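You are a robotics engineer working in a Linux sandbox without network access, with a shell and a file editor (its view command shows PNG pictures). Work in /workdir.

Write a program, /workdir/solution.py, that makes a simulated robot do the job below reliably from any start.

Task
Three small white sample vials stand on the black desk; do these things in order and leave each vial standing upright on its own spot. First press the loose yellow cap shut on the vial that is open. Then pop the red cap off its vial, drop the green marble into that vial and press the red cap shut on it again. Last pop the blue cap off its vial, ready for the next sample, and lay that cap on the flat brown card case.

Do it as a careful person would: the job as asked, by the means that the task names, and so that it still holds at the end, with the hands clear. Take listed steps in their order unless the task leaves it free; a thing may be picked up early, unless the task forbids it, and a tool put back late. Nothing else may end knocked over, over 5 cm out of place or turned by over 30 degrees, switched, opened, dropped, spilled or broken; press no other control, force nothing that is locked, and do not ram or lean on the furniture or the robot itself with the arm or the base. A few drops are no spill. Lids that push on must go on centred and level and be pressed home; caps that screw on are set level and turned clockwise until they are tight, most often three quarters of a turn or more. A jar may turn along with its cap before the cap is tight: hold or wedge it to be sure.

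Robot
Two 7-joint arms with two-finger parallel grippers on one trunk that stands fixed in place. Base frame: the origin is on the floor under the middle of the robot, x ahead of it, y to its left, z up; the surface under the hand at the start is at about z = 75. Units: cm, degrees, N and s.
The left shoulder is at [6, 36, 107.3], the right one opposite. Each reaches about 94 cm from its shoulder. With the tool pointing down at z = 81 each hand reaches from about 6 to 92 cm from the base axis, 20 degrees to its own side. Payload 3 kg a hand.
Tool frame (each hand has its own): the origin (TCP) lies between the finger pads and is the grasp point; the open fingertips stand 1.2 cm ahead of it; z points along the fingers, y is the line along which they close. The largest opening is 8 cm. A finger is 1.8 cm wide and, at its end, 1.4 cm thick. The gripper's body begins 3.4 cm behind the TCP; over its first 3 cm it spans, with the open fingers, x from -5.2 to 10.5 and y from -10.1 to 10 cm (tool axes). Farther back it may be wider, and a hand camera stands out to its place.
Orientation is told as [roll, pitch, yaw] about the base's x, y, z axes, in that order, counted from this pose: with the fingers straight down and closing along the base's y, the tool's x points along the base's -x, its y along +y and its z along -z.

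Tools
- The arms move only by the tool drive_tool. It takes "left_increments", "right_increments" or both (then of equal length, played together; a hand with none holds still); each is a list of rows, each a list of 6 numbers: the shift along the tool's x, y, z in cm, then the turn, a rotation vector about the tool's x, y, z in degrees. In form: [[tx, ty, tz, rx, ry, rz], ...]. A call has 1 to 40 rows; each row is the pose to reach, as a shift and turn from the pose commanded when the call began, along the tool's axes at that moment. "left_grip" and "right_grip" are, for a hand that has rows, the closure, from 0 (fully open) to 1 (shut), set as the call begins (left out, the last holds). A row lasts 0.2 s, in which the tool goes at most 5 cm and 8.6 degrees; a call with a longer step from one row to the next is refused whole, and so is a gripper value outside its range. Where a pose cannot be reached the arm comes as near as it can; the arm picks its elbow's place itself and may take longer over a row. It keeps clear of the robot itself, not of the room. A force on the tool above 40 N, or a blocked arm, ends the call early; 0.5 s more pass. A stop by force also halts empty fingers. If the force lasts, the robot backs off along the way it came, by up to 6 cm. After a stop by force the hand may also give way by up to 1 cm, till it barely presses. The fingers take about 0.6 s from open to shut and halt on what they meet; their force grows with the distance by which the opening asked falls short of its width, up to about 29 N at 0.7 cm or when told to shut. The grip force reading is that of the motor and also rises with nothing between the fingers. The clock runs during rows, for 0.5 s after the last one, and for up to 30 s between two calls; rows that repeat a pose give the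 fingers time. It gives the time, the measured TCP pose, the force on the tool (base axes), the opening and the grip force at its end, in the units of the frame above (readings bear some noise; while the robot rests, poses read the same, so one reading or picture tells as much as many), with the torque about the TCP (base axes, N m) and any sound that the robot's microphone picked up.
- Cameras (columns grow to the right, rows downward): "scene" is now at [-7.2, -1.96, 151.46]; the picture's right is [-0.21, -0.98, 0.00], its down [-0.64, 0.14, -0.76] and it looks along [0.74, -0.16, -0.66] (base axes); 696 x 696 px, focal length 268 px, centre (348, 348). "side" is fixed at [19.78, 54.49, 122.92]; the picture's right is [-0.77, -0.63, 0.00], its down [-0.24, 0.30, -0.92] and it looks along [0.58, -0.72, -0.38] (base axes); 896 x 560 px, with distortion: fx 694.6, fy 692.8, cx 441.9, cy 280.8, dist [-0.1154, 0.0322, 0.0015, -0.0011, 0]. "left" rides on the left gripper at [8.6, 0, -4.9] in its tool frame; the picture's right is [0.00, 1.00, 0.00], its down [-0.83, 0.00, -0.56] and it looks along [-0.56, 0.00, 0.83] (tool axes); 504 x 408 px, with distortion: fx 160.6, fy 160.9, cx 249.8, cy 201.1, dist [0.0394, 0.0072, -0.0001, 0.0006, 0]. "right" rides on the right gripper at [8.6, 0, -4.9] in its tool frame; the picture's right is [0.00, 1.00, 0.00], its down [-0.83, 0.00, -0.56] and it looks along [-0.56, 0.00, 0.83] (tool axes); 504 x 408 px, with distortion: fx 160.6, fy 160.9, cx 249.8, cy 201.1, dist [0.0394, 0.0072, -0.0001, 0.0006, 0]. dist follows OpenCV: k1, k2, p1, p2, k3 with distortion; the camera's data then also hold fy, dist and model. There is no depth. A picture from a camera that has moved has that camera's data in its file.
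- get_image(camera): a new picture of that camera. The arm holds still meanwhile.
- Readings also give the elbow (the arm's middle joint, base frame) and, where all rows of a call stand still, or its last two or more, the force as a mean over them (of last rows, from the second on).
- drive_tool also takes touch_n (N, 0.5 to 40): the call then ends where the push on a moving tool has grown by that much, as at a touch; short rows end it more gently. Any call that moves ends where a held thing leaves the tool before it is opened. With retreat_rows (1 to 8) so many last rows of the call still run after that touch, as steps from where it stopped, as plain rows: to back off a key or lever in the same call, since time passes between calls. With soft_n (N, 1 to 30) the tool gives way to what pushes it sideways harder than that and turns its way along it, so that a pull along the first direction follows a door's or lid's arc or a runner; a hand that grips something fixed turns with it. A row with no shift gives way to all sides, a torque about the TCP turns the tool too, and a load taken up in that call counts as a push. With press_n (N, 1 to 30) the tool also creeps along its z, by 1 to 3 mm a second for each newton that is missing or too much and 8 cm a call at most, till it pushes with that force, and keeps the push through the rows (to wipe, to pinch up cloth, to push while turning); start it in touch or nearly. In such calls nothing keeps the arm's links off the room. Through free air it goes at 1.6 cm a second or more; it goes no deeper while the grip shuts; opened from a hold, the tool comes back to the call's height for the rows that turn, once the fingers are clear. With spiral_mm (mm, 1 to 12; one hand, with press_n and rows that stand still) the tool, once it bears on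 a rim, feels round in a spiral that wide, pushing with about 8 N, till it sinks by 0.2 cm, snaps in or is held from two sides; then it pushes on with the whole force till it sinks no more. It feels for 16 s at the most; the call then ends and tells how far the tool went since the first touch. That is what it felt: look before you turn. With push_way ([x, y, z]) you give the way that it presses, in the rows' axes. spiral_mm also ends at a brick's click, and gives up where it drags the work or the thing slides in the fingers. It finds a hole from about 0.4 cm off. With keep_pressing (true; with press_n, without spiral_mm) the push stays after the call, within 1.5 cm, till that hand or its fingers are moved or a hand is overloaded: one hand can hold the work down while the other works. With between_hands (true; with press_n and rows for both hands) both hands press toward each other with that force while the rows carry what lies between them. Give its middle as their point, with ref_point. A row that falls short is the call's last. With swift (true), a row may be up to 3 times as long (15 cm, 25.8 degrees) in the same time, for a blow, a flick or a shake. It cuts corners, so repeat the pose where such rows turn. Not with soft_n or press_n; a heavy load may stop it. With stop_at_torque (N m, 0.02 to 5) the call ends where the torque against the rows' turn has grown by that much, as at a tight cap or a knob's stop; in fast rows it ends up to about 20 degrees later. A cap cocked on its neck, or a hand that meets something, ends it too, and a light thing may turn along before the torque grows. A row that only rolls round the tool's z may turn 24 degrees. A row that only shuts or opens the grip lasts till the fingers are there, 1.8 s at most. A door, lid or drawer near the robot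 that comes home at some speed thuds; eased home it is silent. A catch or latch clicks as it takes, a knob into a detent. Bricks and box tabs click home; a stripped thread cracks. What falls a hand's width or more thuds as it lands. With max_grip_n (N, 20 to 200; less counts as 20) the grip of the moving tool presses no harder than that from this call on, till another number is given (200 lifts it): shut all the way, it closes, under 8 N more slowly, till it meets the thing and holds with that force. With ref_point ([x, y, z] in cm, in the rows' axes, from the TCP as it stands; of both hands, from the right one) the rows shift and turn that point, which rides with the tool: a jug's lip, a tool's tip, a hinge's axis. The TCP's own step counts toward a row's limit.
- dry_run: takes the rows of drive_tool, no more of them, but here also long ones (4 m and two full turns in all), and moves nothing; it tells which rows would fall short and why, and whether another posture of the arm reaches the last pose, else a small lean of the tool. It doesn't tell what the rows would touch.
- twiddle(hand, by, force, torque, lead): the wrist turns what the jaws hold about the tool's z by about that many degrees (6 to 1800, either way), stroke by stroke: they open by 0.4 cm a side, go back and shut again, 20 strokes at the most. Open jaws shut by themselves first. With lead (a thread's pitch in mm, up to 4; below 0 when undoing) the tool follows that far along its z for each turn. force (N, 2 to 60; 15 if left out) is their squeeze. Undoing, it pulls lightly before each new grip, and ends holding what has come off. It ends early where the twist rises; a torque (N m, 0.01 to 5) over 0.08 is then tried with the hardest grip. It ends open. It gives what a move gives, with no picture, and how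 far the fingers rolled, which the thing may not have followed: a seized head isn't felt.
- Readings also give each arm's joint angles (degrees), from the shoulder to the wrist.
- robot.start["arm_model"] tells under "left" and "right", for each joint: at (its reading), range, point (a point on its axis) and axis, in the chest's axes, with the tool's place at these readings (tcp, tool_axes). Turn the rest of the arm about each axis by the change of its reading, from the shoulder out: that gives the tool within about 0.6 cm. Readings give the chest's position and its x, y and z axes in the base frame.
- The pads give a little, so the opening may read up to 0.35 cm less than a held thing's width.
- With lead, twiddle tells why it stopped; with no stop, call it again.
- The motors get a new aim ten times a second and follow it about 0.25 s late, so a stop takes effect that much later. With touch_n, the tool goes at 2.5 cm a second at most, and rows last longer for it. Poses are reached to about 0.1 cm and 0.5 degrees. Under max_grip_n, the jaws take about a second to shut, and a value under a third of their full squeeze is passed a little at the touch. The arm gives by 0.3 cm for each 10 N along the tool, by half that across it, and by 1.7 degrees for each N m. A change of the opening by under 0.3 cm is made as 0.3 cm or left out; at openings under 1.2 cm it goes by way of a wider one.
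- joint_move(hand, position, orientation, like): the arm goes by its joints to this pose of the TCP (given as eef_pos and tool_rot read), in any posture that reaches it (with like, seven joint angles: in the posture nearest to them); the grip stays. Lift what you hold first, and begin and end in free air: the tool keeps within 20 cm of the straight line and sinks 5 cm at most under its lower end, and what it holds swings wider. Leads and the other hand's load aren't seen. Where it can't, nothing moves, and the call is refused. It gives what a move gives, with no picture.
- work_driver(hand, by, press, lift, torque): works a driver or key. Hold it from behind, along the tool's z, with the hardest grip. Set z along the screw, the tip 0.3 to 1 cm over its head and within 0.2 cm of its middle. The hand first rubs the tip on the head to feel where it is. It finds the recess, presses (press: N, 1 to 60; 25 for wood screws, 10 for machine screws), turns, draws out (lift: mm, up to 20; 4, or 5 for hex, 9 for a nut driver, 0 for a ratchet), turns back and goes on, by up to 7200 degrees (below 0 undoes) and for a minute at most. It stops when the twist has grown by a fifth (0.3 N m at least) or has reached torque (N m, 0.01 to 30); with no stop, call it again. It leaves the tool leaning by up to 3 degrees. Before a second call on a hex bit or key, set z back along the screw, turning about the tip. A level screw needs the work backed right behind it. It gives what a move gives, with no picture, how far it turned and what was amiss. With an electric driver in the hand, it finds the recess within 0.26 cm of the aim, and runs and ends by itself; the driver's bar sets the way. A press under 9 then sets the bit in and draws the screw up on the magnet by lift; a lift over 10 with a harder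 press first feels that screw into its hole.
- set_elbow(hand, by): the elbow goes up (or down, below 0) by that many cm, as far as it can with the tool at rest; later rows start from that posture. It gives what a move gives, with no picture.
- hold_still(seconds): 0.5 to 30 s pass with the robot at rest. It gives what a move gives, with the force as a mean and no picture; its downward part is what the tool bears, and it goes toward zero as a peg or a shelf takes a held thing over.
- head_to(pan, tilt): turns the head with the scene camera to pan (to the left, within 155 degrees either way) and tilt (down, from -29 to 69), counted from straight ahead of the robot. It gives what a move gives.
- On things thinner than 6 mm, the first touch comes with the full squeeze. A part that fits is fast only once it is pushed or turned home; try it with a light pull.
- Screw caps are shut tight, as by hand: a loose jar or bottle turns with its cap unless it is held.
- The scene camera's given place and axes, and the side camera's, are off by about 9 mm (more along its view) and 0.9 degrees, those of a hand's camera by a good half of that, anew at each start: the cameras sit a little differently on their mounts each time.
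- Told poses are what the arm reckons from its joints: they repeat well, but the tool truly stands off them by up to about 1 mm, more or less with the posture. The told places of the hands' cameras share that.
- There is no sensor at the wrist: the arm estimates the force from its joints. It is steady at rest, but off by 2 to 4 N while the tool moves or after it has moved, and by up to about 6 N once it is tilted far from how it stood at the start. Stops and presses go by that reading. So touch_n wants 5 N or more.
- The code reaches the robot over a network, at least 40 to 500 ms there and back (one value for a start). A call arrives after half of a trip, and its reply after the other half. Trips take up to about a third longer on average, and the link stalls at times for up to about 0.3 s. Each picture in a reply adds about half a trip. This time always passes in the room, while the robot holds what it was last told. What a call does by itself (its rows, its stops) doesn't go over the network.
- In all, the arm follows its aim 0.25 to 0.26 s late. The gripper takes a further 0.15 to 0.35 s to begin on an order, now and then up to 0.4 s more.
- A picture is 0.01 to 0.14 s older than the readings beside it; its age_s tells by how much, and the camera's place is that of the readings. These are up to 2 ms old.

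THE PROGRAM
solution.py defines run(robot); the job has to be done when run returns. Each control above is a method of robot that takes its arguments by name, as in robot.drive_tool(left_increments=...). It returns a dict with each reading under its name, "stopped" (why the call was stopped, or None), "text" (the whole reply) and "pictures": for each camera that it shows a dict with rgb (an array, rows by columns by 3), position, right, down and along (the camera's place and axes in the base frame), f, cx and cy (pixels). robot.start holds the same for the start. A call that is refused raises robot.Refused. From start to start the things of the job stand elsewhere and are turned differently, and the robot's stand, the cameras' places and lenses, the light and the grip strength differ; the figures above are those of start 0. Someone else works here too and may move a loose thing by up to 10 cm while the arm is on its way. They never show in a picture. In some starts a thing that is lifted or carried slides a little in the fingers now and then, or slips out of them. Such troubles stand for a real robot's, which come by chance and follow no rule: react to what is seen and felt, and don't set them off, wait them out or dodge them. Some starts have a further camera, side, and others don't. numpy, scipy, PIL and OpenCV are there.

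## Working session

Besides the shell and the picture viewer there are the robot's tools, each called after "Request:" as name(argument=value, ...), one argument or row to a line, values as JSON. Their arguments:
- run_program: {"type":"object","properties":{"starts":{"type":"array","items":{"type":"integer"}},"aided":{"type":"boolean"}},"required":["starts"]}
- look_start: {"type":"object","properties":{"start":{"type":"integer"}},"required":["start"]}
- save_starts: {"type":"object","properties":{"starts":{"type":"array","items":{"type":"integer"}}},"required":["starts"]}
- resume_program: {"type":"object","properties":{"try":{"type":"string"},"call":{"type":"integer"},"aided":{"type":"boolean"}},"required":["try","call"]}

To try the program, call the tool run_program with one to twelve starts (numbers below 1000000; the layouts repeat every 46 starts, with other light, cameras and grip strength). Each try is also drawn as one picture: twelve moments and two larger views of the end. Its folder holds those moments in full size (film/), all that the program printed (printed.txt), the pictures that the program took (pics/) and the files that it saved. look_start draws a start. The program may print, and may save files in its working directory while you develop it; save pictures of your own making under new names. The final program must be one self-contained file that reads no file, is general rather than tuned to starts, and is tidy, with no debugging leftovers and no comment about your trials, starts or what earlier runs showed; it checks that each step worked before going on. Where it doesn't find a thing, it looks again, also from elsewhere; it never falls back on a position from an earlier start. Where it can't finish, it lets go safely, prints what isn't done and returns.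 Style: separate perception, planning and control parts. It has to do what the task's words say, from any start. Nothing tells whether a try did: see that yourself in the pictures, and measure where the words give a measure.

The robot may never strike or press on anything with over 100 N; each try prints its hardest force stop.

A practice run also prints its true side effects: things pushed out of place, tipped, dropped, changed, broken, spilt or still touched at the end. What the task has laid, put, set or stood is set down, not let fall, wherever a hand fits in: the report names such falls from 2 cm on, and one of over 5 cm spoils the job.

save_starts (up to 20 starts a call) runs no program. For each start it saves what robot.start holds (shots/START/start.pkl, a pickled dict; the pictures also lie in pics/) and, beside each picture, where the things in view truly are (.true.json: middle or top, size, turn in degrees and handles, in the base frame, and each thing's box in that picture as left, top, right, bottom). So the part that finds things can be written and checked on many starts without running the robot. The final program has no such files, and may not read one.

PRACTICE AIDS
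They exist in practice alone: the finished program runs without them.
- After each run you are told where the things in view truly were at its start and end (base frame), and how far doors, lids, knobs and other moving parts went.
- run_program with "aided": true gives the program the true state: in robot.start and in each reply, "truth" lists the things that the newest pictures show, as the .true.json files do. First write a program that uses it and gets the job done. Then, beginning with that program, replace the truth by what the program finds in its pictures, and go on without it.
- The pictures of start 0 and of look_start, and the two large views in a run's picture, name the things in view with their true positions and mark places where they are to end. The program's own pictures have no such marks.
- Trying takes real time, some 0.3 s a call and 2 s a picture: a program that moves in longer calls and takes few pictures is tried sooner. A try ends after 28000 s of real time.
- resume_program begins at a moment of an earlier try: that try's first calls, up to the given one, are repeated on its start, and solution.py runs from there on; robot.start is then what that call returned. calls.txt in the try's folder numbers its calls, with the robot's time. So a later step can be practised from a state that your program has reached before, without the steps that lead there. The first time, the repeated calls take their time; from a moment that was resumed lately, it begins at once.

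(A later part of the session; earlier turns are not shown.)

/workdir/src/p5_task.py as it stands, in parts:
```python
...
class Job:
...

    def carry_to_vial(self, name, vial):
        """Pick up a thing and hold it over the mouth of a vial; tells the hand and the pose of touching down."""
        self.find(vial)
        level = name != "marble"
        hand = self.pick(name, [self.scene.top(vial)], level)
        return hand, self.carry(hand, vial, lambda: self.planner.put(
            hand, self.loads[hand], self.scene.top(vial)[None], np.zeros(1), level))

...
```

Request:
run_program(
  starts=[0],
  aided=true,
)

```text
start 0: the program ran to its end; ended at 404 s after 301 calls; force stops 0; side effects: none; picture: runs/011_start0/film.png
truly, at the start (base frame, cm): sample vial middle [66.5, -8.5, 77.0], turned -135.0 degrees; sample vial middle [75.0, 9.9, 77.0], turned -135.0 degrees; marble middle [89.2, 16.4, 75.8], turned 146.0 degrees; sample top [75.0, 9.9, 75.4], turned -135.0 degrees; sample vial middle [67.5, 1.8, 77.0], turned -135.0 degrees; card case middle [86.1, -0.8, 75.6], turned -106.0 degrees; tablet wake button middle [49.2, -34.4, 94.9], slid to -0.0 (shut 0.0, open 0.3); tablet middle [50.1, -26.8, 85.1], turned -121.0 degrees; sample vial lid middle [75.0, 9.9, 79.5], turned -135.0 degrees; sample vial lid middle [67.5, 1.8, 79.5], turned -135.0 degrees; monitor middle [88.7, -21.6, 98.2], turned -137.0 degrees; skate helmet middle [89.4, 40.0, 81.7], turned -135.0 degrees; monitor power button middle [78.0, -23.4, 76.5], slid to -0.0 (shut 0.0, open 0.3); sample vial lid middle [75.0, -8.5, 75.4], turned -135.0 degrees
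truly, at the end (base frame, cm): sample vial middle [66.3, -8.7, 77.0], turned -135.0 degrees; sample vial middle [74.7, 10.1, 77.0], turned -137.0 degrees; marble middle [74.7, 10.1, 76.2], turned 163.0 degrees; sample top [74.7, 10.1, 75.4], turned -137.0 degrees; sample vial middle [67.5, 1.8, 77.0], turned -135.0 degrees; card case middle [86.1, -0.8, 75.6], turned -106.0 degrees; tablet wake button middle [49.2, -34.4, 94.9], slid to -0.0 (shut 0.0, open 0.3); tablet middle [50.1, -26.8, 85.1], turned -121.0 degrees; sample vial lid middle [66.3, -8.7, 79.5], turned -168.0 degrees
truly, parts that move: tablet wake button slides from 0 (shut) to 3 (open) mm: -0 at the start, -0 to -0 on the way, -0 at the end; monitor power button slides from 0 (shut) to 3 (open) mm: -0 at the start, -0 to -0 on the way, -0 at the end; computer backup button slides from 0 (shut) to 3 (open) mm: -0 at the start, -0 to -0 on the way, -0 at the end; computer power button slides from 0 (shut) to 3 (open) mm: -0 at the start, -0 to -0 on the way, -0 at the end
The job is done.
pick r(-44,24); put r(-78,24); pop l(-80,58) r(85,64); put r(72,33); pick l(29,46); put l(45,46); pick l(-14,12); put l(-3,12); pop l(-45,58) r(120,64); put r(-18,51); put r(-18,51)
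calls 301 robot time 403.7 cpu 14
```

```bash
cd /workdir; ls runs/011_start0 | head -20; sed -e 's/carry_to_vial/ctv/; s/[()]//g' runs/011_start0/trace.txt | cut -c1-170 | sed -n '1,175p'
```

```text
calls.txt
film
film.png
look000.pkl
look001.pkl
look002.pkl
look003.pkl
look004.pkl
look005.pkl
look006.pkl
look007.pkl
look008.pkl
look009.pkl
look010.pkl
look011.pkl
look012.pkl
look013.pkl
look014.pkl
look015.pkl
look016.pkl
1 2.2 survey/park/go/travel 'l', [53.71, 26.21, 106.32], [1.3, 1.2, -0.3], 8.0, 0.1 [-3  0  3  0  0  0  0] 
2 3.7 survey/park/go/travel 'l', [44.0, 30.98, 109.28], [1.2, 1.2, -1.4], 8.0, 0.1 [0 0 0 0 0 0 0] 
3 5.8 survey/go/travel 'r', [57.76, -15.65, 107.47], [-1.3, -1.2, 0.1], 8.0, 0.1 [-7  0  7  0  0  0  0] 
4 7.1 survey/go/travel 'r', [62.07, -4.78, 105.44], [-1.8, -2.8, -0.4], 8.0, 0.0 [0 0 0 0 0 0 0] 
5 survey/look/look image {'camera': 'right'}
6 9.1 survey/go/travel 'r', [65.88, -0.57, 105.37], [0.4, -3.7, 0.7], 8.0, 0.2 [ 1  0 -2  0  1  0  0] 
7 10.6 survey/go/travel 'r', [68.33, 3.19, 104.59], [-0.2, -2.3, -0.3], 8.0, 0.1 [ 1  0 -1  0  1  0 -1] 
8 12.8 survey/go/travel 'r', [69.36, 6.33, 103.12], [-2.8, -1.1, -1.3], 8.0, 0.1 [ 1  0 -1  0  1  0  0] 
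9 survey/look/look image {'camera': 'right'}
10 15.4 survey/go/travel 'r', [71.06, 2.71, 103.16], [-0.9, -1.8, 1.0], 8.0, 0.1 [-1  0  2  0 -1  0  0] 
11 17.4 survey/go/travel 'r', [72.5, -0.89, 103.12], [0.5, -1.4, -0.3], 8.0, 0.1 [0 0 1 0 0 0 0] 
12 19.3 survey/go/travel 'r', [73.69, -4.64, 103.19], [0.6, -1.1, -1.8], 8.0, 0.0 [-1  0  2  0 -1  0  0] 
13 survey/look/look image {'camera': 'right'}
14 21.7 survey/go/travel 'r', [73.46, -2.16, 102.72], [-2.1, -1.2, 0.7], 8.0, 0.0 [ 0  0  0  0 -1  0  0] 
15 23.6 survey/go/travel 'r', [72.44, -0.58, 102.89], [-0.5, -1.7, 0.0], 8.0, 0.0 [-2  0  2  0 -2  0  1] 
16 25.4 survey/go/travel 'r', [70.55, -0.15, 103.44], [-1.0, -2.3, 1.7], 8.0, 0.0 [-3  0  3  0 -2  0  1] 
17 survey/look/look image {'camera': 'right'}
18 28.0 survey/park/go/travel 'r', [67.01, -1.99, 118.04], [-0.5, -0.7, 1.2], 8.0, 0.0 [-2  0  2  0 -1  0  1] 
19 29.3 survey/park/go/travel 'r', [60.02, -5.9, 131.38], [-1.2, -0.3, 1.1], 8.0, 0.1 [-2  0  2  0  0  0  0] 
20 31.6 survey/park/go/travel 'r', [54.64, -19.89, 120.46], [-0.2, 0.2, 0.0], 8.0, 0.1 [ 1  0 -1  0  0  0  0] 
21 33.1 survey/park/go/travel 'r', [43.97, -31.03, 109.29], [1.0, -1.4, -0.8], 8.0, 0.0 [ 2  0 -2  0 -1  0  1] 
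22 35.4 survey/go/travel 'l', [53.94, 22.44, 108.61], [1.4, 1.2, -1.3], 8.0, 0.0 [-3  0  3  0  1  0 -1] 
23 36.8 survey/go/travel 'l', [61.47, 11.26, 105.52], [-0.3, 1.4, 0.1], 8.0, 0.1 [-7  0  7  0 -1  0  0] 
24 survey/look/look image {'camera': 'left'}
25 38.8 survey/go/travel 'l', [68.92, 10.35, 106.05], [-0.2, 0.7, 1.1], 8.0, 0.2 [ 1  0 -1  0  0  0 -1] 
26 40.3 survey/go/travel 'l', [74.72, 10.19, 105.12], [0.3, -0.1, 0.2], 8.0, 0.1 [-1  0  1  0 -1  0  0] 
27 41.8 survey/go/travel 'l', [78.22, 10.63, 103.09], [0.8, -0.5, -0.3], 8.0, 0.1 [-1  0  1  1 -1  0  0] 
28 survey/look/look image {'camera': 'left'}
29 45.1 survey/go/travel 'l', [76.87, 6.8, 103.11], [0.3, 1.6, 0.3], 8.0, 0.0 [ 0  0 -1  0  0  0  0] 
30 47.2 survey/go/travel 'l', [75.12, 2.92, 103.11], [1.1, 0.8, -1.2], 8.0, 0.1 [ 1  0 -2  0  2  0  0] 
31 49.2 survey/go/travel 'l', [73.24, -0.85, 103.1], [1.3, 1.7, -0.4], 8.0, 0.1 [ 0  0 -1  0  0  0  0] 
32 survey/look/look image {'camera': 'left'}
33 51.7 survey/go/travel 'l', [73.94, -0.16, 103.07], [1.6, 1.7, -0.1], 8.0, 0.0 [-1  0  1  0 -1  0  0] 
34 53.6 survey/go/travel 'l', [74.12, 0.77, 103.11], [0.9, 0.4, -1.0], 8.0, 0.1 [-1  0  1  0 -1  0  0] 
35 55.6 survey/go/travel 'l', [73.84, 2.04, 103.12], [1.4, 0.8, 0.2], 8.0, 0.1 [ 1  0 -1  0  0  0  0] 
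36 57.6 survey/go/travel 'l', [73.08, 3.62, 103.19], [1.2, 0.6, -0.8], 8.0, 0.2 [-2  0  2  0 -2  0  1] 
37 59.5 survey/go/travel 'l', [71.89, 5.34, 103.33], [0.7, 0.7, 0.8], 8.0, 0.1 [-2  0  2  0 -2  0  1] 
38 61.4 survey/go/travel 'l', [70.26, 7.43, 103.42], [1.1, 1.2, 0.6], 8.0, 0.0 [-4  0  4  0 -2  0  1] 
39 survey/look/look image {'camera': 'left'}
40 63.8 close_vial/ctv/pick/park/go/travel 'l', [63.7, 16.71, 107.27], [2.0, 0.3, 0.4], 8.0, 0.0 [ 1  0 -1  0  0  0  0] 
41 65.9 close_vial/ctv/pick/park/go/travel 'l', [54.63, 24.81, 109.1], [1.5, -0.4, -0.9], 8.0, 0.1 [-1  0  0  0  0  0  0] 
42 67.5 close_vial/ctv/pick/park/go/travel 'l', [43.98, 31.05, 109.25], [1.9, -0.3, -0.5], 8.0, 0.1 [ 3  0 -2  0 -1  0  1] 
43 69.0 close_vial/ctv/pick/approach/grip 'r', [44.06, -30.9, 109.33], [-0.7, -2.0, 1.5], 4.6, 0.0 
44 71.1 close_vial/ctv/pick/approach/go/travel 'r', [54.93, -23.98, 111.66], [0.0, -2.5, 0.3], 4.6, 0.1 [0 0 0 0 0 0 0] 
45 73.8 close_vial/ctv/pick/approach/go/travel 'r', [63.85, -12.99, 111.01], [-1.7, -1.0, 1.0], 4.6, 0.1 [-4  0  4  0  0  0  0] 
46 75.0 close_vial/ctv/pick/approach/go/travel 'r', [69.16, -10.86, 102.97], [-1.5, -1.8, 0.3], 4.6, 0.1 [0 0 0 0 0 0 0] 
47 76.3 close_vial/ctv/pick/approach/go/travel 'r', [72.91, -9.31, 93.6], [-0.7, -0.5, -0.2], 4.6, 0.1 [0 0 0 0 0 0 0] 
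48 77.6 close_vial/ctv/pick/approach/go/travel 'r', [74.99, -8.52, 83.02], [-1.2, -1.1, 1.6], 4.6, 0.1 [ 1  0 -1  0  1  0  0] 
49 close_vial/ctv/pick/approach/drift/look/look image {'camera': 'right'}
50 81.0 close_vial/ctv/pick/approach/ease/move 'r', [75.0, -8.52, 78.44], [-0.8, -0.7, 0.3], 4.6, 0.1 
51 close_vial/ctv/pick/approach/drift/look/look image {'camera': 'right'}
52 83.0 close_vial/ctv/pick/approach/ease/move 'r', [74.98, -8.44, 76.5], [-1.7, -0.4, -0.8], 4.6, 0.0 
53 83.9 close_vial/ctv/pick/approach/ease/move 'r', [75.01, -8.57, 76.51], [-0.8, -0.7, -0.6], 4.6, 0.0 
54 close_vial/ctv/pick/clasp/drift/look/look image {'camera': 'right'}
55 85.1 close_vial/ctv/pick/clasp/ease/move 'r', [75.08, -8.48, 76.45], [-0.7, -1.1, 1.1], 4.6, 0.2 
56 86.0 close_vial/ctv/pick/clasp/ease/move 'r', [74.92, -8.49, 76.46], [0.1, -1.7, -0.1], 4.6, 0.1 
57 87.5 close_vial/ctv/pick/clasp/grip 'r', [74.96, -8.48, 76.45], [-0.2, -1.1, 0.1], 2.42, 29.3 
58 88.6 close_vial/ctv/pick/back_out/move 'r', [74.93, -8.48, 78.99], [-0.4, -2.4, -0.2], 2.42, 28.9 
59 90.5 close_vial/ctv/carry/go/travel 'r', [65.71, -5.11, 87.01], [-0.9, -1.4, -0.8], 2.42, 28.9 [ 1  0 -2  0  1  0 -1] 
60 91.5 close_vial/ctv/carry/go/travel 'r', [65.76, -5.04, 83.06], [-0.5, -2.4, -0.5], 2.42, 29.0 [ 0  0 -1  0  0  0  0] 
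61 close_vial/ctv/carry/drift/look/look image {'camera': 'right'}
62 93.1 close_vial/ctv/carry/move 'r', [66.41, -8.39, 83.01], [-2.0, -2.1, 1.6], 2.42, 29.2 
63 94.8 close_vial/ctv/carry/ease/move 'r', [66.47, -8.55, 81.14], [-0.8, -1.6, 1.2], 2.42, 29.0 
64 95.9 close_vial/ctv/carry/ease/move 'r', [66.48, -8.41, 81.25], [-0.6, -1.6, 0.5], 2.42, 28.5 
65 close_vial/ctv/carry/look/look image {'camera': 'right'}
66 97.2 close_vial/ease/move 'r', [66.48, -8.44, 80.64], [-0.7, -1.6, 0.6], 2.42, 28.7 
67 98.2 close_vial/press_until_snap/nudge 'r', [66.49, -8.43, 80.59], [-0.2, -1.5, 2.1], 2.42, 29.1 
68 99.1 close_vial/press_until_snap/nudge 'r', [66.5, -8.41, 80.59], [-1.1, -2.1, 5.1], 2.42, 29.3 
69 100.0 close_vial/press_until_snap/nudge 'r', [66.49, -8.36, 80.58], [-0.3, -2.8, 8.4], 2.42, 29.2 
70 100.9 close_vial/press_until_snap/nudge 'r', [66.48, -8.35, 80.58], [-0.4, -2.3, 10.2], 2.42, 29.1 
71 101.8 close_vial/press_until_snap/nudge 'r', [66.5, -8.35, 80.57], [-0.7, -1.5, 13.3], 2.42, 28.9 
72 102.7 close_vial/press_until_snap/nudge 'r', [66.52, -8.35, 80.57], [-1.2, -1.9, 15.1], 2.42, 29.4 
73 103.6 close_vial/press_until_snap/nudge 'r', [66.54, -8.36, 80.56], [-1.7, -1.5, 18.8], 2.42, 29.0 
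74 104.5 close_vial/press_until_snap/nudge 'r', [66.49, -8.39, 80.47], [-1.1, -2.0, 19.2], 2.42, 29.6  heard: snap
75 105.4 close_vial/press_until_snap/unload/nudge 'r', [66.38, -8.47, 80.46], [0.8, -0.5, 7.8], 2.42, 29.4 
76 106.3 close_vial/press_until_snap/unload/nudge 'r', [66.28, -8.58, 80.45], [-0.5, -0.9, 3.0], 2.42, 28.6 
77 107.9 close_vial/let_go/grip 'r', [66.25, -8.7, 80.38], [-0.4, -1.7, 0.3], 4.6, 0.0 
78 109.0 close_vial/back_out/move 'r', [66.42, -8.34, 83.0], [-2.2, -2.3, 0.1], 4.6, 0.0 
79 110.3 close_vial/back_out/move 'r', [65.77, -5.1, 82.95], [-1.4, -1.9, 3.6], 4.6, 0.2 
80 close_vial/look/look image {'camera': 'right'}
81 112.2 open_vial/approach/grip 'r', [65.75, -5.08, 82.97], [-1.9, -1.6, 3.0], 4.6, 0.0 
82 113.5 open_vial/approach/go/travel 'r', [65.74, -5.02, 87.06], [-2.0, 0.1, 0.2], 4.6, 0.0 [-1  0  1  0  0  0  0] 
83 115.2 open_vial/approach/go/travel 'r', [64.85, -0.23, 85.24], [-1.3, -0.3, -0.3], 4.6, 0.0 [-1  0  1  0 -1  0  0] 
84 116.7 open_vial/approach/go/travel 'r', [66.27, 4.67, 85.79], [-0.1, 1.1, 0.5], 4.6, 0.1 [0 0 0 0 0 0 0] 
85 118.4 open_vial/approach/go/travel 'r', [69.86, 8.28, 87.99], [0.2, -0.3, 1.0], 4.6, 0.0 [-1  0  2  0 -1 -1  1] 
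86 120.0 open_vial/approach/go/travel 'r', [74.91, 9.36, 90.94], [-0.7, -1.4, 0.8], 4.6, 0.1 [-1  0  2  0 -1 -1  0] 
87 121.1 open_vial/approach/go/travel 'r', [74.95, 9.34, 86.9], [1.3, -0.8, 1.3], 4.6, 0.0 [-1  0  2  0 -2 -1  0] 
88 open_vial/approach/drift/look/look image {'camera': 'right'}
89 124.5 open_vial/approach/ease/move 'r', [74.99, 9.46, 82.41], [1.0, 0.4, 0.8], 4.6, 0.0 
90 125.4 open_vial/approach/ease/move 'r', [74.99, 9.45, 82.41], [1.0, 0.3, 0.7], 4.6, 0.1 
91 open_vial/approach/drift/look/look image {'camera': 'right'}
92 127.6 open_vial/approach/ease/move 'r', [74.87, 9.46, 80.36], [0.2, 0.7, 0.8], 4.6, 0.1 
93 128.7 open_vial/approach/ease/move 'r', [74.94, 9.33, 80.38], [1.0, 0.7, 0.6], 4.6, 0.0 
94 131.2 open_vial/approach/grip 'l', [43.99, 31.01, 109.33], [1.3, 1.1, -0.2], 4.6, 0.1 
95 133.6 open_vial/approach/go/travel 'l', [50.13, 26.31, 107.32], [-0.1, 0.0, -1.0], 4.6, 0.2 [-3  0  3  0  1  0 -1] 
96 135.6 open_vial/approach/go/travel 'l', [56.81, 22.13, 103.95], [-1.1, 0.6, 0.6], 4.6, 0.0 [-4  0  4  0  0  0  0] 
97 137.6 open_vial/approach/go/travel 'l', [63.37, 18.7, 99.02], [-0.3, 1.5, 0.5], 4.6, 0.0 [-3  0  3  0 -1 -1  1] 
98 139.6 open_vial/approach/go/travel 'l', [69.31, 16.42, 92.43], [-0.5, 1.2, 1.3], 4.6, 0.2 [ 0  0 -1  0  0  0  0] 
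99 141.5 open_vial/approach/go/travel 'l', [74.01, 15.43, 84.24], [-0.3, 1.5, 1.5], 4.6, 0.0 [-1  0  1  0  0  0  0] 
100 open_vial/approach/drift/look/look image {'camera': 'left'}
101 145.9 open_vial/approach/ease/move 'l', [74.08, 15.4, 77.7], [0.4, 0.9, 2.9], 4.6, 0.1 
102 146.9 open_vial/approach/ease/move 'l', [74.0, 15.43, 77.65], [-0.7, 1.5, 1.0], 4.6, 0.1 
103 open_vial/approach/drift/look/look image {'camera': 'left'}
104 149.3 open_vial/approach/ease/move 'l', [74.44, 13.02, 77.72], [0.1, 1.2, 0.4], 4.6, 0.1 
105 150.2 open_vial/approach/ease/move 'l', [74.46, 12.85, 77.69], [-0.3, 2.4, 0.7], 4.6, 0.1 
106 open_vial/approach/drift/look/look image {'camera': 'left'}
107 152.4 open_vial/approach/ease/move 'l', [74.88, 10.53, 77.71], [-0.8, 1.8, -0.6], 4.6, 0.0 
108 153.4 open_vial/approach/ease/move 'l', [74.95, 10.51, 77.72], [-0.7, 3.1, -0.2], 4.6, 0.0 
109 open_vial/clasp/drift/look/look image {'camera': 'left'}
110 154.8 open_vial/clasp/ease/move 'l', [74.88, 10.44, 77.65], [0.8, 1.1, 1.7], 4.6, 0.1 
111 155.6 open_vial/clasp/ease/move 'l', [74.9, 10.49, 77.65], [0.2, 0.5, 1.2], 4.6, 0.1 
112 157.4 open_vial/clasp/grip 'l', [74.87, 10.54, 77.76], [0.5, 1.8, 1.2], 2.3, 29.3 
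113 open_vial/clasp/drift/look/look image {'camera': 'right'}
114 158.6 open_vial/clasp/ease/move 'r', [74.89, 9.4, 80.36], [1.0, 0.0, 0.6], 4.6, 0.0 
115 159.5 open_vial/clasp/ease/move 'r', [74.97, 9.45, 80.42], [2.1, -0.1, 1.0], 4.6, 0.0 
116 161.2 open_vial/clasp/grip 'r', [74.95, 9.45, 80.42], [0.4, -0.5, 0.9], 2.42, 29.2 
117 162.2 open_vial/pull_until_pop/nudge 'l', [74.94, 10.5, 77.75], [-0.9, 2.1, 5.2], 2.3, 28.9 'r', [75.0, 9.4, 80.42], [1.7, -0.3, -3.3], 2.42, 29.3 
118 163.1 open_vial/pull_until_pop/nudge 'l', [74.91, 10.55, 77.85], [-1.3, 2.8, 9.6], 2.3, 28.9 'r', [74.98, 9.49, 80.53], [2.5, -1.2, -6.9], 2.42, 29.0 
119 163.9 open_vial/pull_until_pop/nudge 'l', [74.89, 10.47, 77.83], [-2.1, 1.7, 13.9], 2.3, 28.7 'r', [74.92, 9.42, 80.53], [5.1, -0.3, -11.7], 2.42, 29.1 
120 164.8 open_vial/pull_until_pop/nudge 'l', [74.88, 10.54, 77.87], [-2.1, 3.0, 15.9], 2.3, 29.1 'r', [74.94, 9.47, 80.54], [5.1, -1.2, -13.6], 2.42, 29.0 
121 166.5 open_vial/pull_until_pop/nudge 'l', [74.87, 10.55, 77.72], [-1.3, 2.0, 13.1], 2.3, 29.0 'r', [74.92, 9.44, 81.12], [2.1, -0.8, 0.5], 2.42, 29.1  heard: pop
122 167.6 open_vial/pull_until_pop/unload/nudge 'l', [74.86, 10.55, 77.72], [1.0, 1.9, 6.9], 2.3, 29.1 
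123 168.5 open_vial/pull_until_pop/unload/nudge 'l', [74.86, 10.57, 77.72], [-0.4, 1.2, 4.0], 2.3, 28.8 
124 170.0 open_vial/grip 'l', [74.86, 10.58, 77.63], [0.5, 1.3, 0.5], 4.41, 0.1 
125 171.1 open_vial/back_out/move 'l', [74.38, 12.84, 77.67], [0.1, 0.6, 1.6], 4.41, 0.1 
126 172.2 open_vial/back_out/move 'l', [74.04, 15.5, 77.67], [-0.4, -0.6, 1.8], 4.41, 0.1 
127 173.9 open_vial/back_out/move 'l', [73.98, 15.42, 84.19], [-0.1, 0.1, 0.2], 4.41, 0.1 
128 175.6 open_vial/park/go/travel 'l', [67.99, 17.0, 94.19], [0.7, 0.4, 0.9], 4.41, 0.1 [0 0 0 0 0 0 0] 
129 177.1 open_vial/park/go/travel 'l', [60.17, 20.32, 101.71], [0.7, -0.7, 0.3], 4.41, 0.1 [ 2  0 -2  0  0  0  0] 
130 178.6 open_vial/park/go/travel 'l', [51.83, 25.22, 106.68], [1.3, 1.2, -0.8], 4.41, 0.0 [ 2  0 -1  0  0  0  0] 
131 180.0 open_vial/park/go/travel 'l', [43.99, 31.0, 109.33], [1.7, -0.1, -0.5], 4.41, 0.1 [-2  0  2  0  1  0 -1] 
132 181.8 open_vial/back_out/move 'r', [74.96, 9.46, 83.03], [0.8, -0.3, 0.9], 2.42, 29.8 
133 183.8 open_vial/set_down/carry/go/travel 'r', [74.99, 9.5, 87.04], [-0.7, -0.6, 1.0], 2.42, 28.5 [-1  0  1  0 -1  0  0] 
134 185.2 open_vial/set_down/carry/go/travel 'r', [75.89, 5.77, 84.28], [-0.2, 0.6, 0.7], 2.42, 29.3 [-1  0  1  0 -1  0  0] 
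135 186.6 open_vial/set_down/carry/go/travel 'r', [77.87, 2.25, 83.56], [-0.1, -1.8, 0.3], 2.42, 28.7 [ 0  0  0  0 -1  0  1] 
136 187.6 open_vial/set_down/carry/go/travel 'r', [77.86, 2.34, 79.58], [0.7, -0.2, -0.8], 2.42, 29.6 [ 0  0  1  0 -1  0  0] 
137 188.9 open_vial/set_down/carry/move 'r', [79.01, 5.46, 79.55], [0.2, -1.1, 0.8], 2.42, 29.2 
138 190.6 open_vial/set_down/carry/ease/move 'r', [78.95, 5.51, 77.82], [-0.3, -0.9, -0.6], 2.42, 29.2 
139 191.5 open_vial/set_down/carry/ease/move 'r', [78.94, 5.51, 77.81], [-0.3, -1.2, -0.9], 2.42, 29.0 
140 open_vial/set_down/carry/look/look image {'camera': 'right'}
141 192.9 open_vial/set_down/ease/move 'r', [79.01, 5.59, 77.03], [-0.6, -0.6, 0.9], 2.42, 29.0 
142 193.9 open_vial/set_down/ease/move 'r', [79.02, 5.59, 77.14], [-0.3, -0.9, 0.2], 2.42, 29.1 
143 195.2 open_vial/set_down/let_go/grip 'r', [79.02, 5.58, 77.14], [-0.5, -0.7, 0.2], 4.6, 0.0 
144 196.3 open_vial/set_down/back_out/move 'r', [78.97, 5.47, 79.45], [-1.2, -0.2, -0.6], 4.6, 0.1 
145 197.7 open_vial/set_down/back_out/move 'r', [77.95, 2.21, 79.72], [1.4, -1.5, 0.2], 4.6, 0.1 
146 open_vial/set_down/look/look image {'camera': 'right'}
147 200.5 drop_marble/ctv/pick/park/go/travel 'r', [74.56, 0.49, 87.98], [0.8, -0.6, 1.7], 4.6, 0.0 [0 0 0 0 0 0 0] 
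148 201.9 drop_marble/ctv/pick/park/go/travel 'r', [69.19, -2.4, 94.92], [-0.8, -0.4, -0.3], 4.6, 0.0 [-1  0  1  0  0  0  0] 
149 203.3 drop_marble/ctv/pick/park/go/travel 'r', [62.05, -6.13, 99.83], [0.4, -1.6, -0.9], 4.6, 0.0 [-1  0  1  0  0  0  0] 
150 204.6 drop_marble/ctv/pick/park/go/travel 'r', [57.36, -13.44, 104.96], [0.7, -1.0, 0.4], 4.6, 0.0 [ 3  0 -3  0  0  0  0] 
151 205.9 drop_marble/ctv/pick/park/go/travel 'r', [51.25, -21.87, 107.96], [-0.4, -1.8, 0.8], 4.6, 0.0 [0 0 0 0 0 0 0] 
152 207.2 drop_marble/ctv/pick/park/go/travel 'r', [43.95, -31.04, 109.3], [0.4, -0.1, -0.5], 4.6, 0.0 [-1  0  1  0  1  0  0] 
153 208.5 drop_marble/ctv/pick/approach/grip 'l', [44.03, 31.0, 109.31], [1.5, 1.4, -0.5], 3.59, 0.1 
154 210.7 drop_marble/ctv/pick/approach/go/travel 'l', [54.31, 31.55, 109.17], [-0.2, 0.4, -0.4], 3.59, 0.1 [0 0 0 0 0 0 0] 
155 212.6 drop_marble/ctv/pick/approach/go/travel 'l', [64.23, 27.82, 107.59], [1.0, 0.7, -0.5], 3.59, 0.0 [-1  0  1  0  1  0 -1] 
156 214.5 drop_marble/ctv/pick/approach/go/travel 'l', [71.59, 20.48, 103.03], [-1.5, 1.6, 0.2], 3.59, 0.0 [ 0  0  0  0  0  0 -1] 
157 215.9 drop_marble/ctv/pick/approach/go/travel 'l', [79.57, 18.3, 98.12], [-0.2, 1.8, 0.1], 3.59, 0.0 [ 0  0  0  0  0  0 -1] 
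158 217.4 drop_marble/ctv/pick/approach/go/travel 'l', [85.62, 16.88, 91.19], [0.4, 1.4, -0.6], 3.59, 0.0 [ 0  0  0  0  1  0 -1] 
159 218.8 drop_marble/ctv/pick/approach/go/travel 'l', [89.04, 16.31, 83.06], [0.7, 0.4, -0.5], 3.59, 0.1 [ 0  0 -1  0  1  0  0] 
160 drop_marble/ctv/pick/approach/drift/look/look image {'camera': 'left'}
161 222.2 drop_marble/ctv/pick/approach/ease/move 'l', [89.04, 16.34, 78.49], [-0.1, 2.0, 1.4], 3.59, 0.1 
162 drop_marble/ctv/pick/approach/drift/look/look image {'camera': 'left'}
163 224.2 drop_marble/ctv/pick/approach/ease/move 'l', [89.11, 16.33, 76.55], [-0.1, 0.6, 1.6], 3.59, 0.0 
164 225.1 drop_marble/ctv/pick/approach/ease/move 'l', [88.97, 16.32, 76.55], [-0.5, 1.0, 0.7], 3.59, 0.1 
165 drop_marble/ctv/pick/clasp/drift/look/look image {'camera': 'left'}
166 227.1 drop_marble/ctv/pick/clasp/ease/move 'l', [89.1, 16.32, 76.49], [-0.7, 1.1, 2.4], 3.59, 0.6 
167 227.9 drop_marble/ctv/pick/clasp/ease/move 'l', [89.05, 16.34, 76.49], [1.6, 0.8, 3.3], 3.59, 0.1 
168 229.5 drop_marble/ctv/pick/clasp/grip 'l', [89.05, 16.31, 76.51], [0.2, 1.5, 4.1], 1.44, 28.8 
169 230.8 drop_marble/ctv/pick/back_out/move 'l', [89.05, 16.28, 78.84], [1.1, 1.9, -0.7], 1.44, 28.9 
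170 232.3 drop_marble/ctv/carry/go/travel 'l', [88.99, 16.22, 82.79], [0.3, 0.8, -1.0], 1.44, 29.0 [0 0 0 0 0 0 0] 
171 233.6 drop_marble/ctv/carry/go/travel 'l', [81.6, 10.73, 84.64], [1.4, 1.3, -0.9], 1.44, 28.5 [ 1  0 -1  0  1 -1  0] 
172 235.8 drop_marble/ctv/carry/go/travel 'l', [72.45, 7.36, 87.04], [2.1, 0.3, -1.5], 1.44, 29.4 [0 0 0 0 0 0 0] 
173 236.8 drop_marble/ctv/carry/go/travel 'l', [72.47, 7.4, 83.11], [-0.3, 1.2, 1.5], 1.44, 29.6 [ 0  0 -1  0  0 -1  0] 
174 drop_marble/ctv/carry/drift/look/look image {'camera': 'left'}
175 238.4 drop_marble/ctv/carry/move 'l', [74.89, 9.91, 83.03], [-0.1, 0.4, -1.5], 1.44, 28.6 
```

View /workdir/runs/011_start0/film.png

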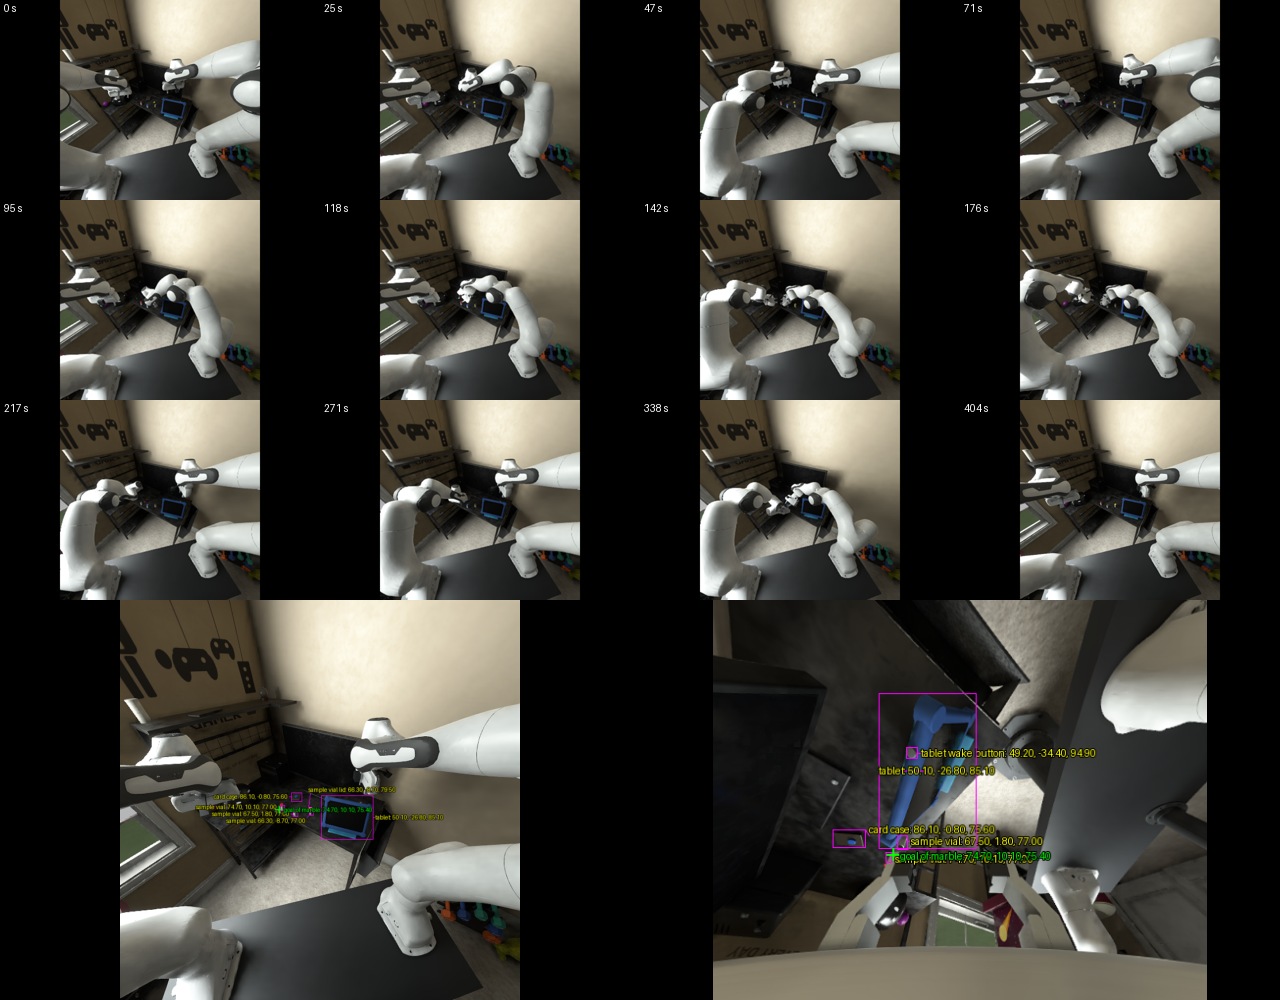

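```bash
cd /workdir; ls -l --time-style=full-iso runs/011_start0/look0{00,01,02,10,20,30,40}.pkl runs/011_start0/{trace.txt,film.png,printed.txt} runs/011_start0/pics/000_left.png solution.py | awk '{print $7,$9}'; ls runs/011_start0/look*.pkl | wc -l; sed -e 's/carry_to_vial/ctv/; s/[()]//g' runs/011_start0/trace.txt | cut -c1-150 | grep -E "press|marble/(ease|let|ctv/carry/(ease|move))" | tail -22; python - <<'E'
import pickle,glob,numpy as np
from scipy.spatial.transform import Rotation as Rot
np.set_printoptions(suppress=True,precision=3)
for f in sorted(glob.glob('runs/011_start0/look*.pkl'))[:14]:
    d=pickle.load(open(f,'rb')); p,R=d['pose']; c=d['picture']; C=np.column_stack([c['right'],c['down'],c['along']])
    print(d['hand'],(c['position']-p)@R, Rot.from_matrix(R.T@C).as_rotvec(degrees=True),c['age_s'])
E
```

```text
00:00:00.000000000 runs/011_start0/film.png
10:31:22.270513635 runs/011_start0/look000.pkl
10:31:30.943819199 runs/011_start0/look001.pkl
10:31:40.274970183 runs/011_start0/look002.pkl
10:33:14.705933521 runs/011_start0/look010.pkl
10:35:06.695408967 runs/011_start0/look020.pkl
10:37:48.328159445 runs/011_start0/look030.pkl
10:39:42.828732602 runs/011_start0/look040.pkl
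00:00:00.000000000 runs/011_start0/pics/000_left.png
10:41:23.045954119 runs/011_start0/printed.txt
10:41:23.013954117 runs/011_start0/trace.txt
10:30:38.796764631 solution.py
45
74 104.5 close_vial/press_until_snap/nudge 'r', [66.49, -8.39, 80.47], [-1.1, -2.0, 19.2], 2.42, 29.6  heard: snap
75 105.4 close_vial/press_until_snap/unload/nudge 'r', [66.38, -8.47, 80.46], [0.8, -0.5, 7.8], 2.42, 29.4 
76 106.3 close_vial/press_until_snap/unload/nudge 'r', [66.28, -8.58, 80.45], [-0.5, -0.9, 3.0], 2.42, 28.6 
175 238.4 drop_marble/ctv/carry/move 'l', [74.89, 9.91, 83.03], [-0.1, 0.4, -1.5], 1.44, 28.6 
176 240.1 drop_marble/ctv/carry/ease/move 'l', [74.79, 9.89, 81.28], [0.4, 0.6, -0.5], 1.44, 29.5 
177 241.0 drop_marble/ctv/carry/ease/move 'l', [74.91, 9.88, 81.32], [0.4, 0.7, 0.2], 1.44, 28.9 
179 242.4 drop_marble/ease/move 'l', [74.92, 9.88, 80.68], [1.5, 0.4, 0.7], 1.44, 29.3 
180 243.4 drop_marble/ease/move 'l', [74.92, 9.9, 80.58], [0.5, -0.2, 0.8], 1.44, 28.5 
181 244.9 drop_marble/let_go/grip 'l', [74.91, 9.9, 80.57], [0.5, -0.2, 0.9], 3.55, 0.1 
209 278.5 close_vial/press_until_snap/nudge 'l', [74.96, 10.01, 80.54], [-0.2, 0.3, 0.8], 2.42, 29.2 
210 279.4 close_vial/press_until_snap/nudge 'l', [75.07, 10.0, 80.52], [0.1, 1.0, 2.2], 2.42, 29.1 
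211 280.3 close_vial/press_until_snap/nudge 'l', [75.05, 10.0, 80.52], [0.2, 1.0, 4.0], 2.42, 29.3 
212 281.2 close_vial/press_until_snap/nudge 'l', [75.05, 10.02, 80.52], [-0.5, 0.3, 6.5], 2.42, 28.9 
213 282.1 close_vial/press_until_snap/nudge 'l', [75.03, 10.04, 80.51], [0.7, 1.3, 8.4], 2.42, 28.5 
214 283.1 close_vial/press_until_snap/nudge 'l', [75.02, 10.02, 80.51], [0.4, 1.4, 11.4], 2.42, 29.1 
215 284.0 close_vial/press_until_snap/nudge 'l', [75.02, 10.0, 80.5], [-0.2, 1.7, 12.7], 2.42, 29.1 
216 284.9 close_vial/press_until_snap/nudge 'l', [75.06, 9.99, 80.5], [-1.7, 1.3, 16.4], 2.42, 28.8 
217 285.8 close_vial/press_until_snap/nudge 'l', [75.07, 9.99, 80.49], [0.0, 1.9, 17.2], 2.42, 28.8 
218 286.7 close_vial/press_until_snap/nudge 'l', [75.01, 10.01, 80.39], [1.7, 0.0, 17.5], 2.42, 28.4  heard: snap
219 287.6 close_vial/press_until_snap/unload/nudge 'l', [74.9, 10.09, 80.41], [1.3, 0.1, 8.7], 2.42, 29.6 
220 288.5 close_vial/press_until_snap/unload/nudge 'l', [74.81, 10.11, 80.4], [1.5, -0.1, 4.2], 2.42, 29.3 
221 289.5 close_vial/press_until_snap/unload/nudge 'l', [74.74, 10.15, 80.4], [1.5, -0.2, 1.1], 2.42, 28.6 
right [ 8.554 -0.053 -4.946] [-26.744 -26.904  87.141] 0.014
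right [ 8.611 -0.067 -4.925] [-26.812 -26.744  87.068] 0.034
right [ 8.654 -0.016 -4.875] [-26.748 -26.817  87.055] 0.04
right [ 8.586  0.023 -4.948] [-26.798 -26.805  87.137] 0.024
left [ 8.652 -0.046 -4.844] [-26.966 -26.922  86.937] 0.028
left [ 8.564 -0.037 -4.9  ] [-26.824 -26.697  87.069] 0.017
left [ 8.652  0.002 -4.865] [-26.802 -26.858  87.102] 0.026
left [ 8.597  0.046 -4.886] [-26.766 -26.764  86.982] 0.023
right [ 8.564  0.052 -4.911] [-26.695 -26.812  87.103] 0.033
right [ 8.592  0.025 -4.921] [-26.762 -26.774  87.123] 0.019
right [ 8.65   0.029 -4.894] [-26.733 -26.849  87.036] 0.04
right [ 8.622  0.071 -4.897] [-26.753 -26.819  87.127] 0.045
right [ 8.668  0.017 -4.921] [-26.75  -26.804  87.118] 0.037
right [ 8.594  0.05  -4.953] [-26.705 -26.879  86.989] 0.033
```

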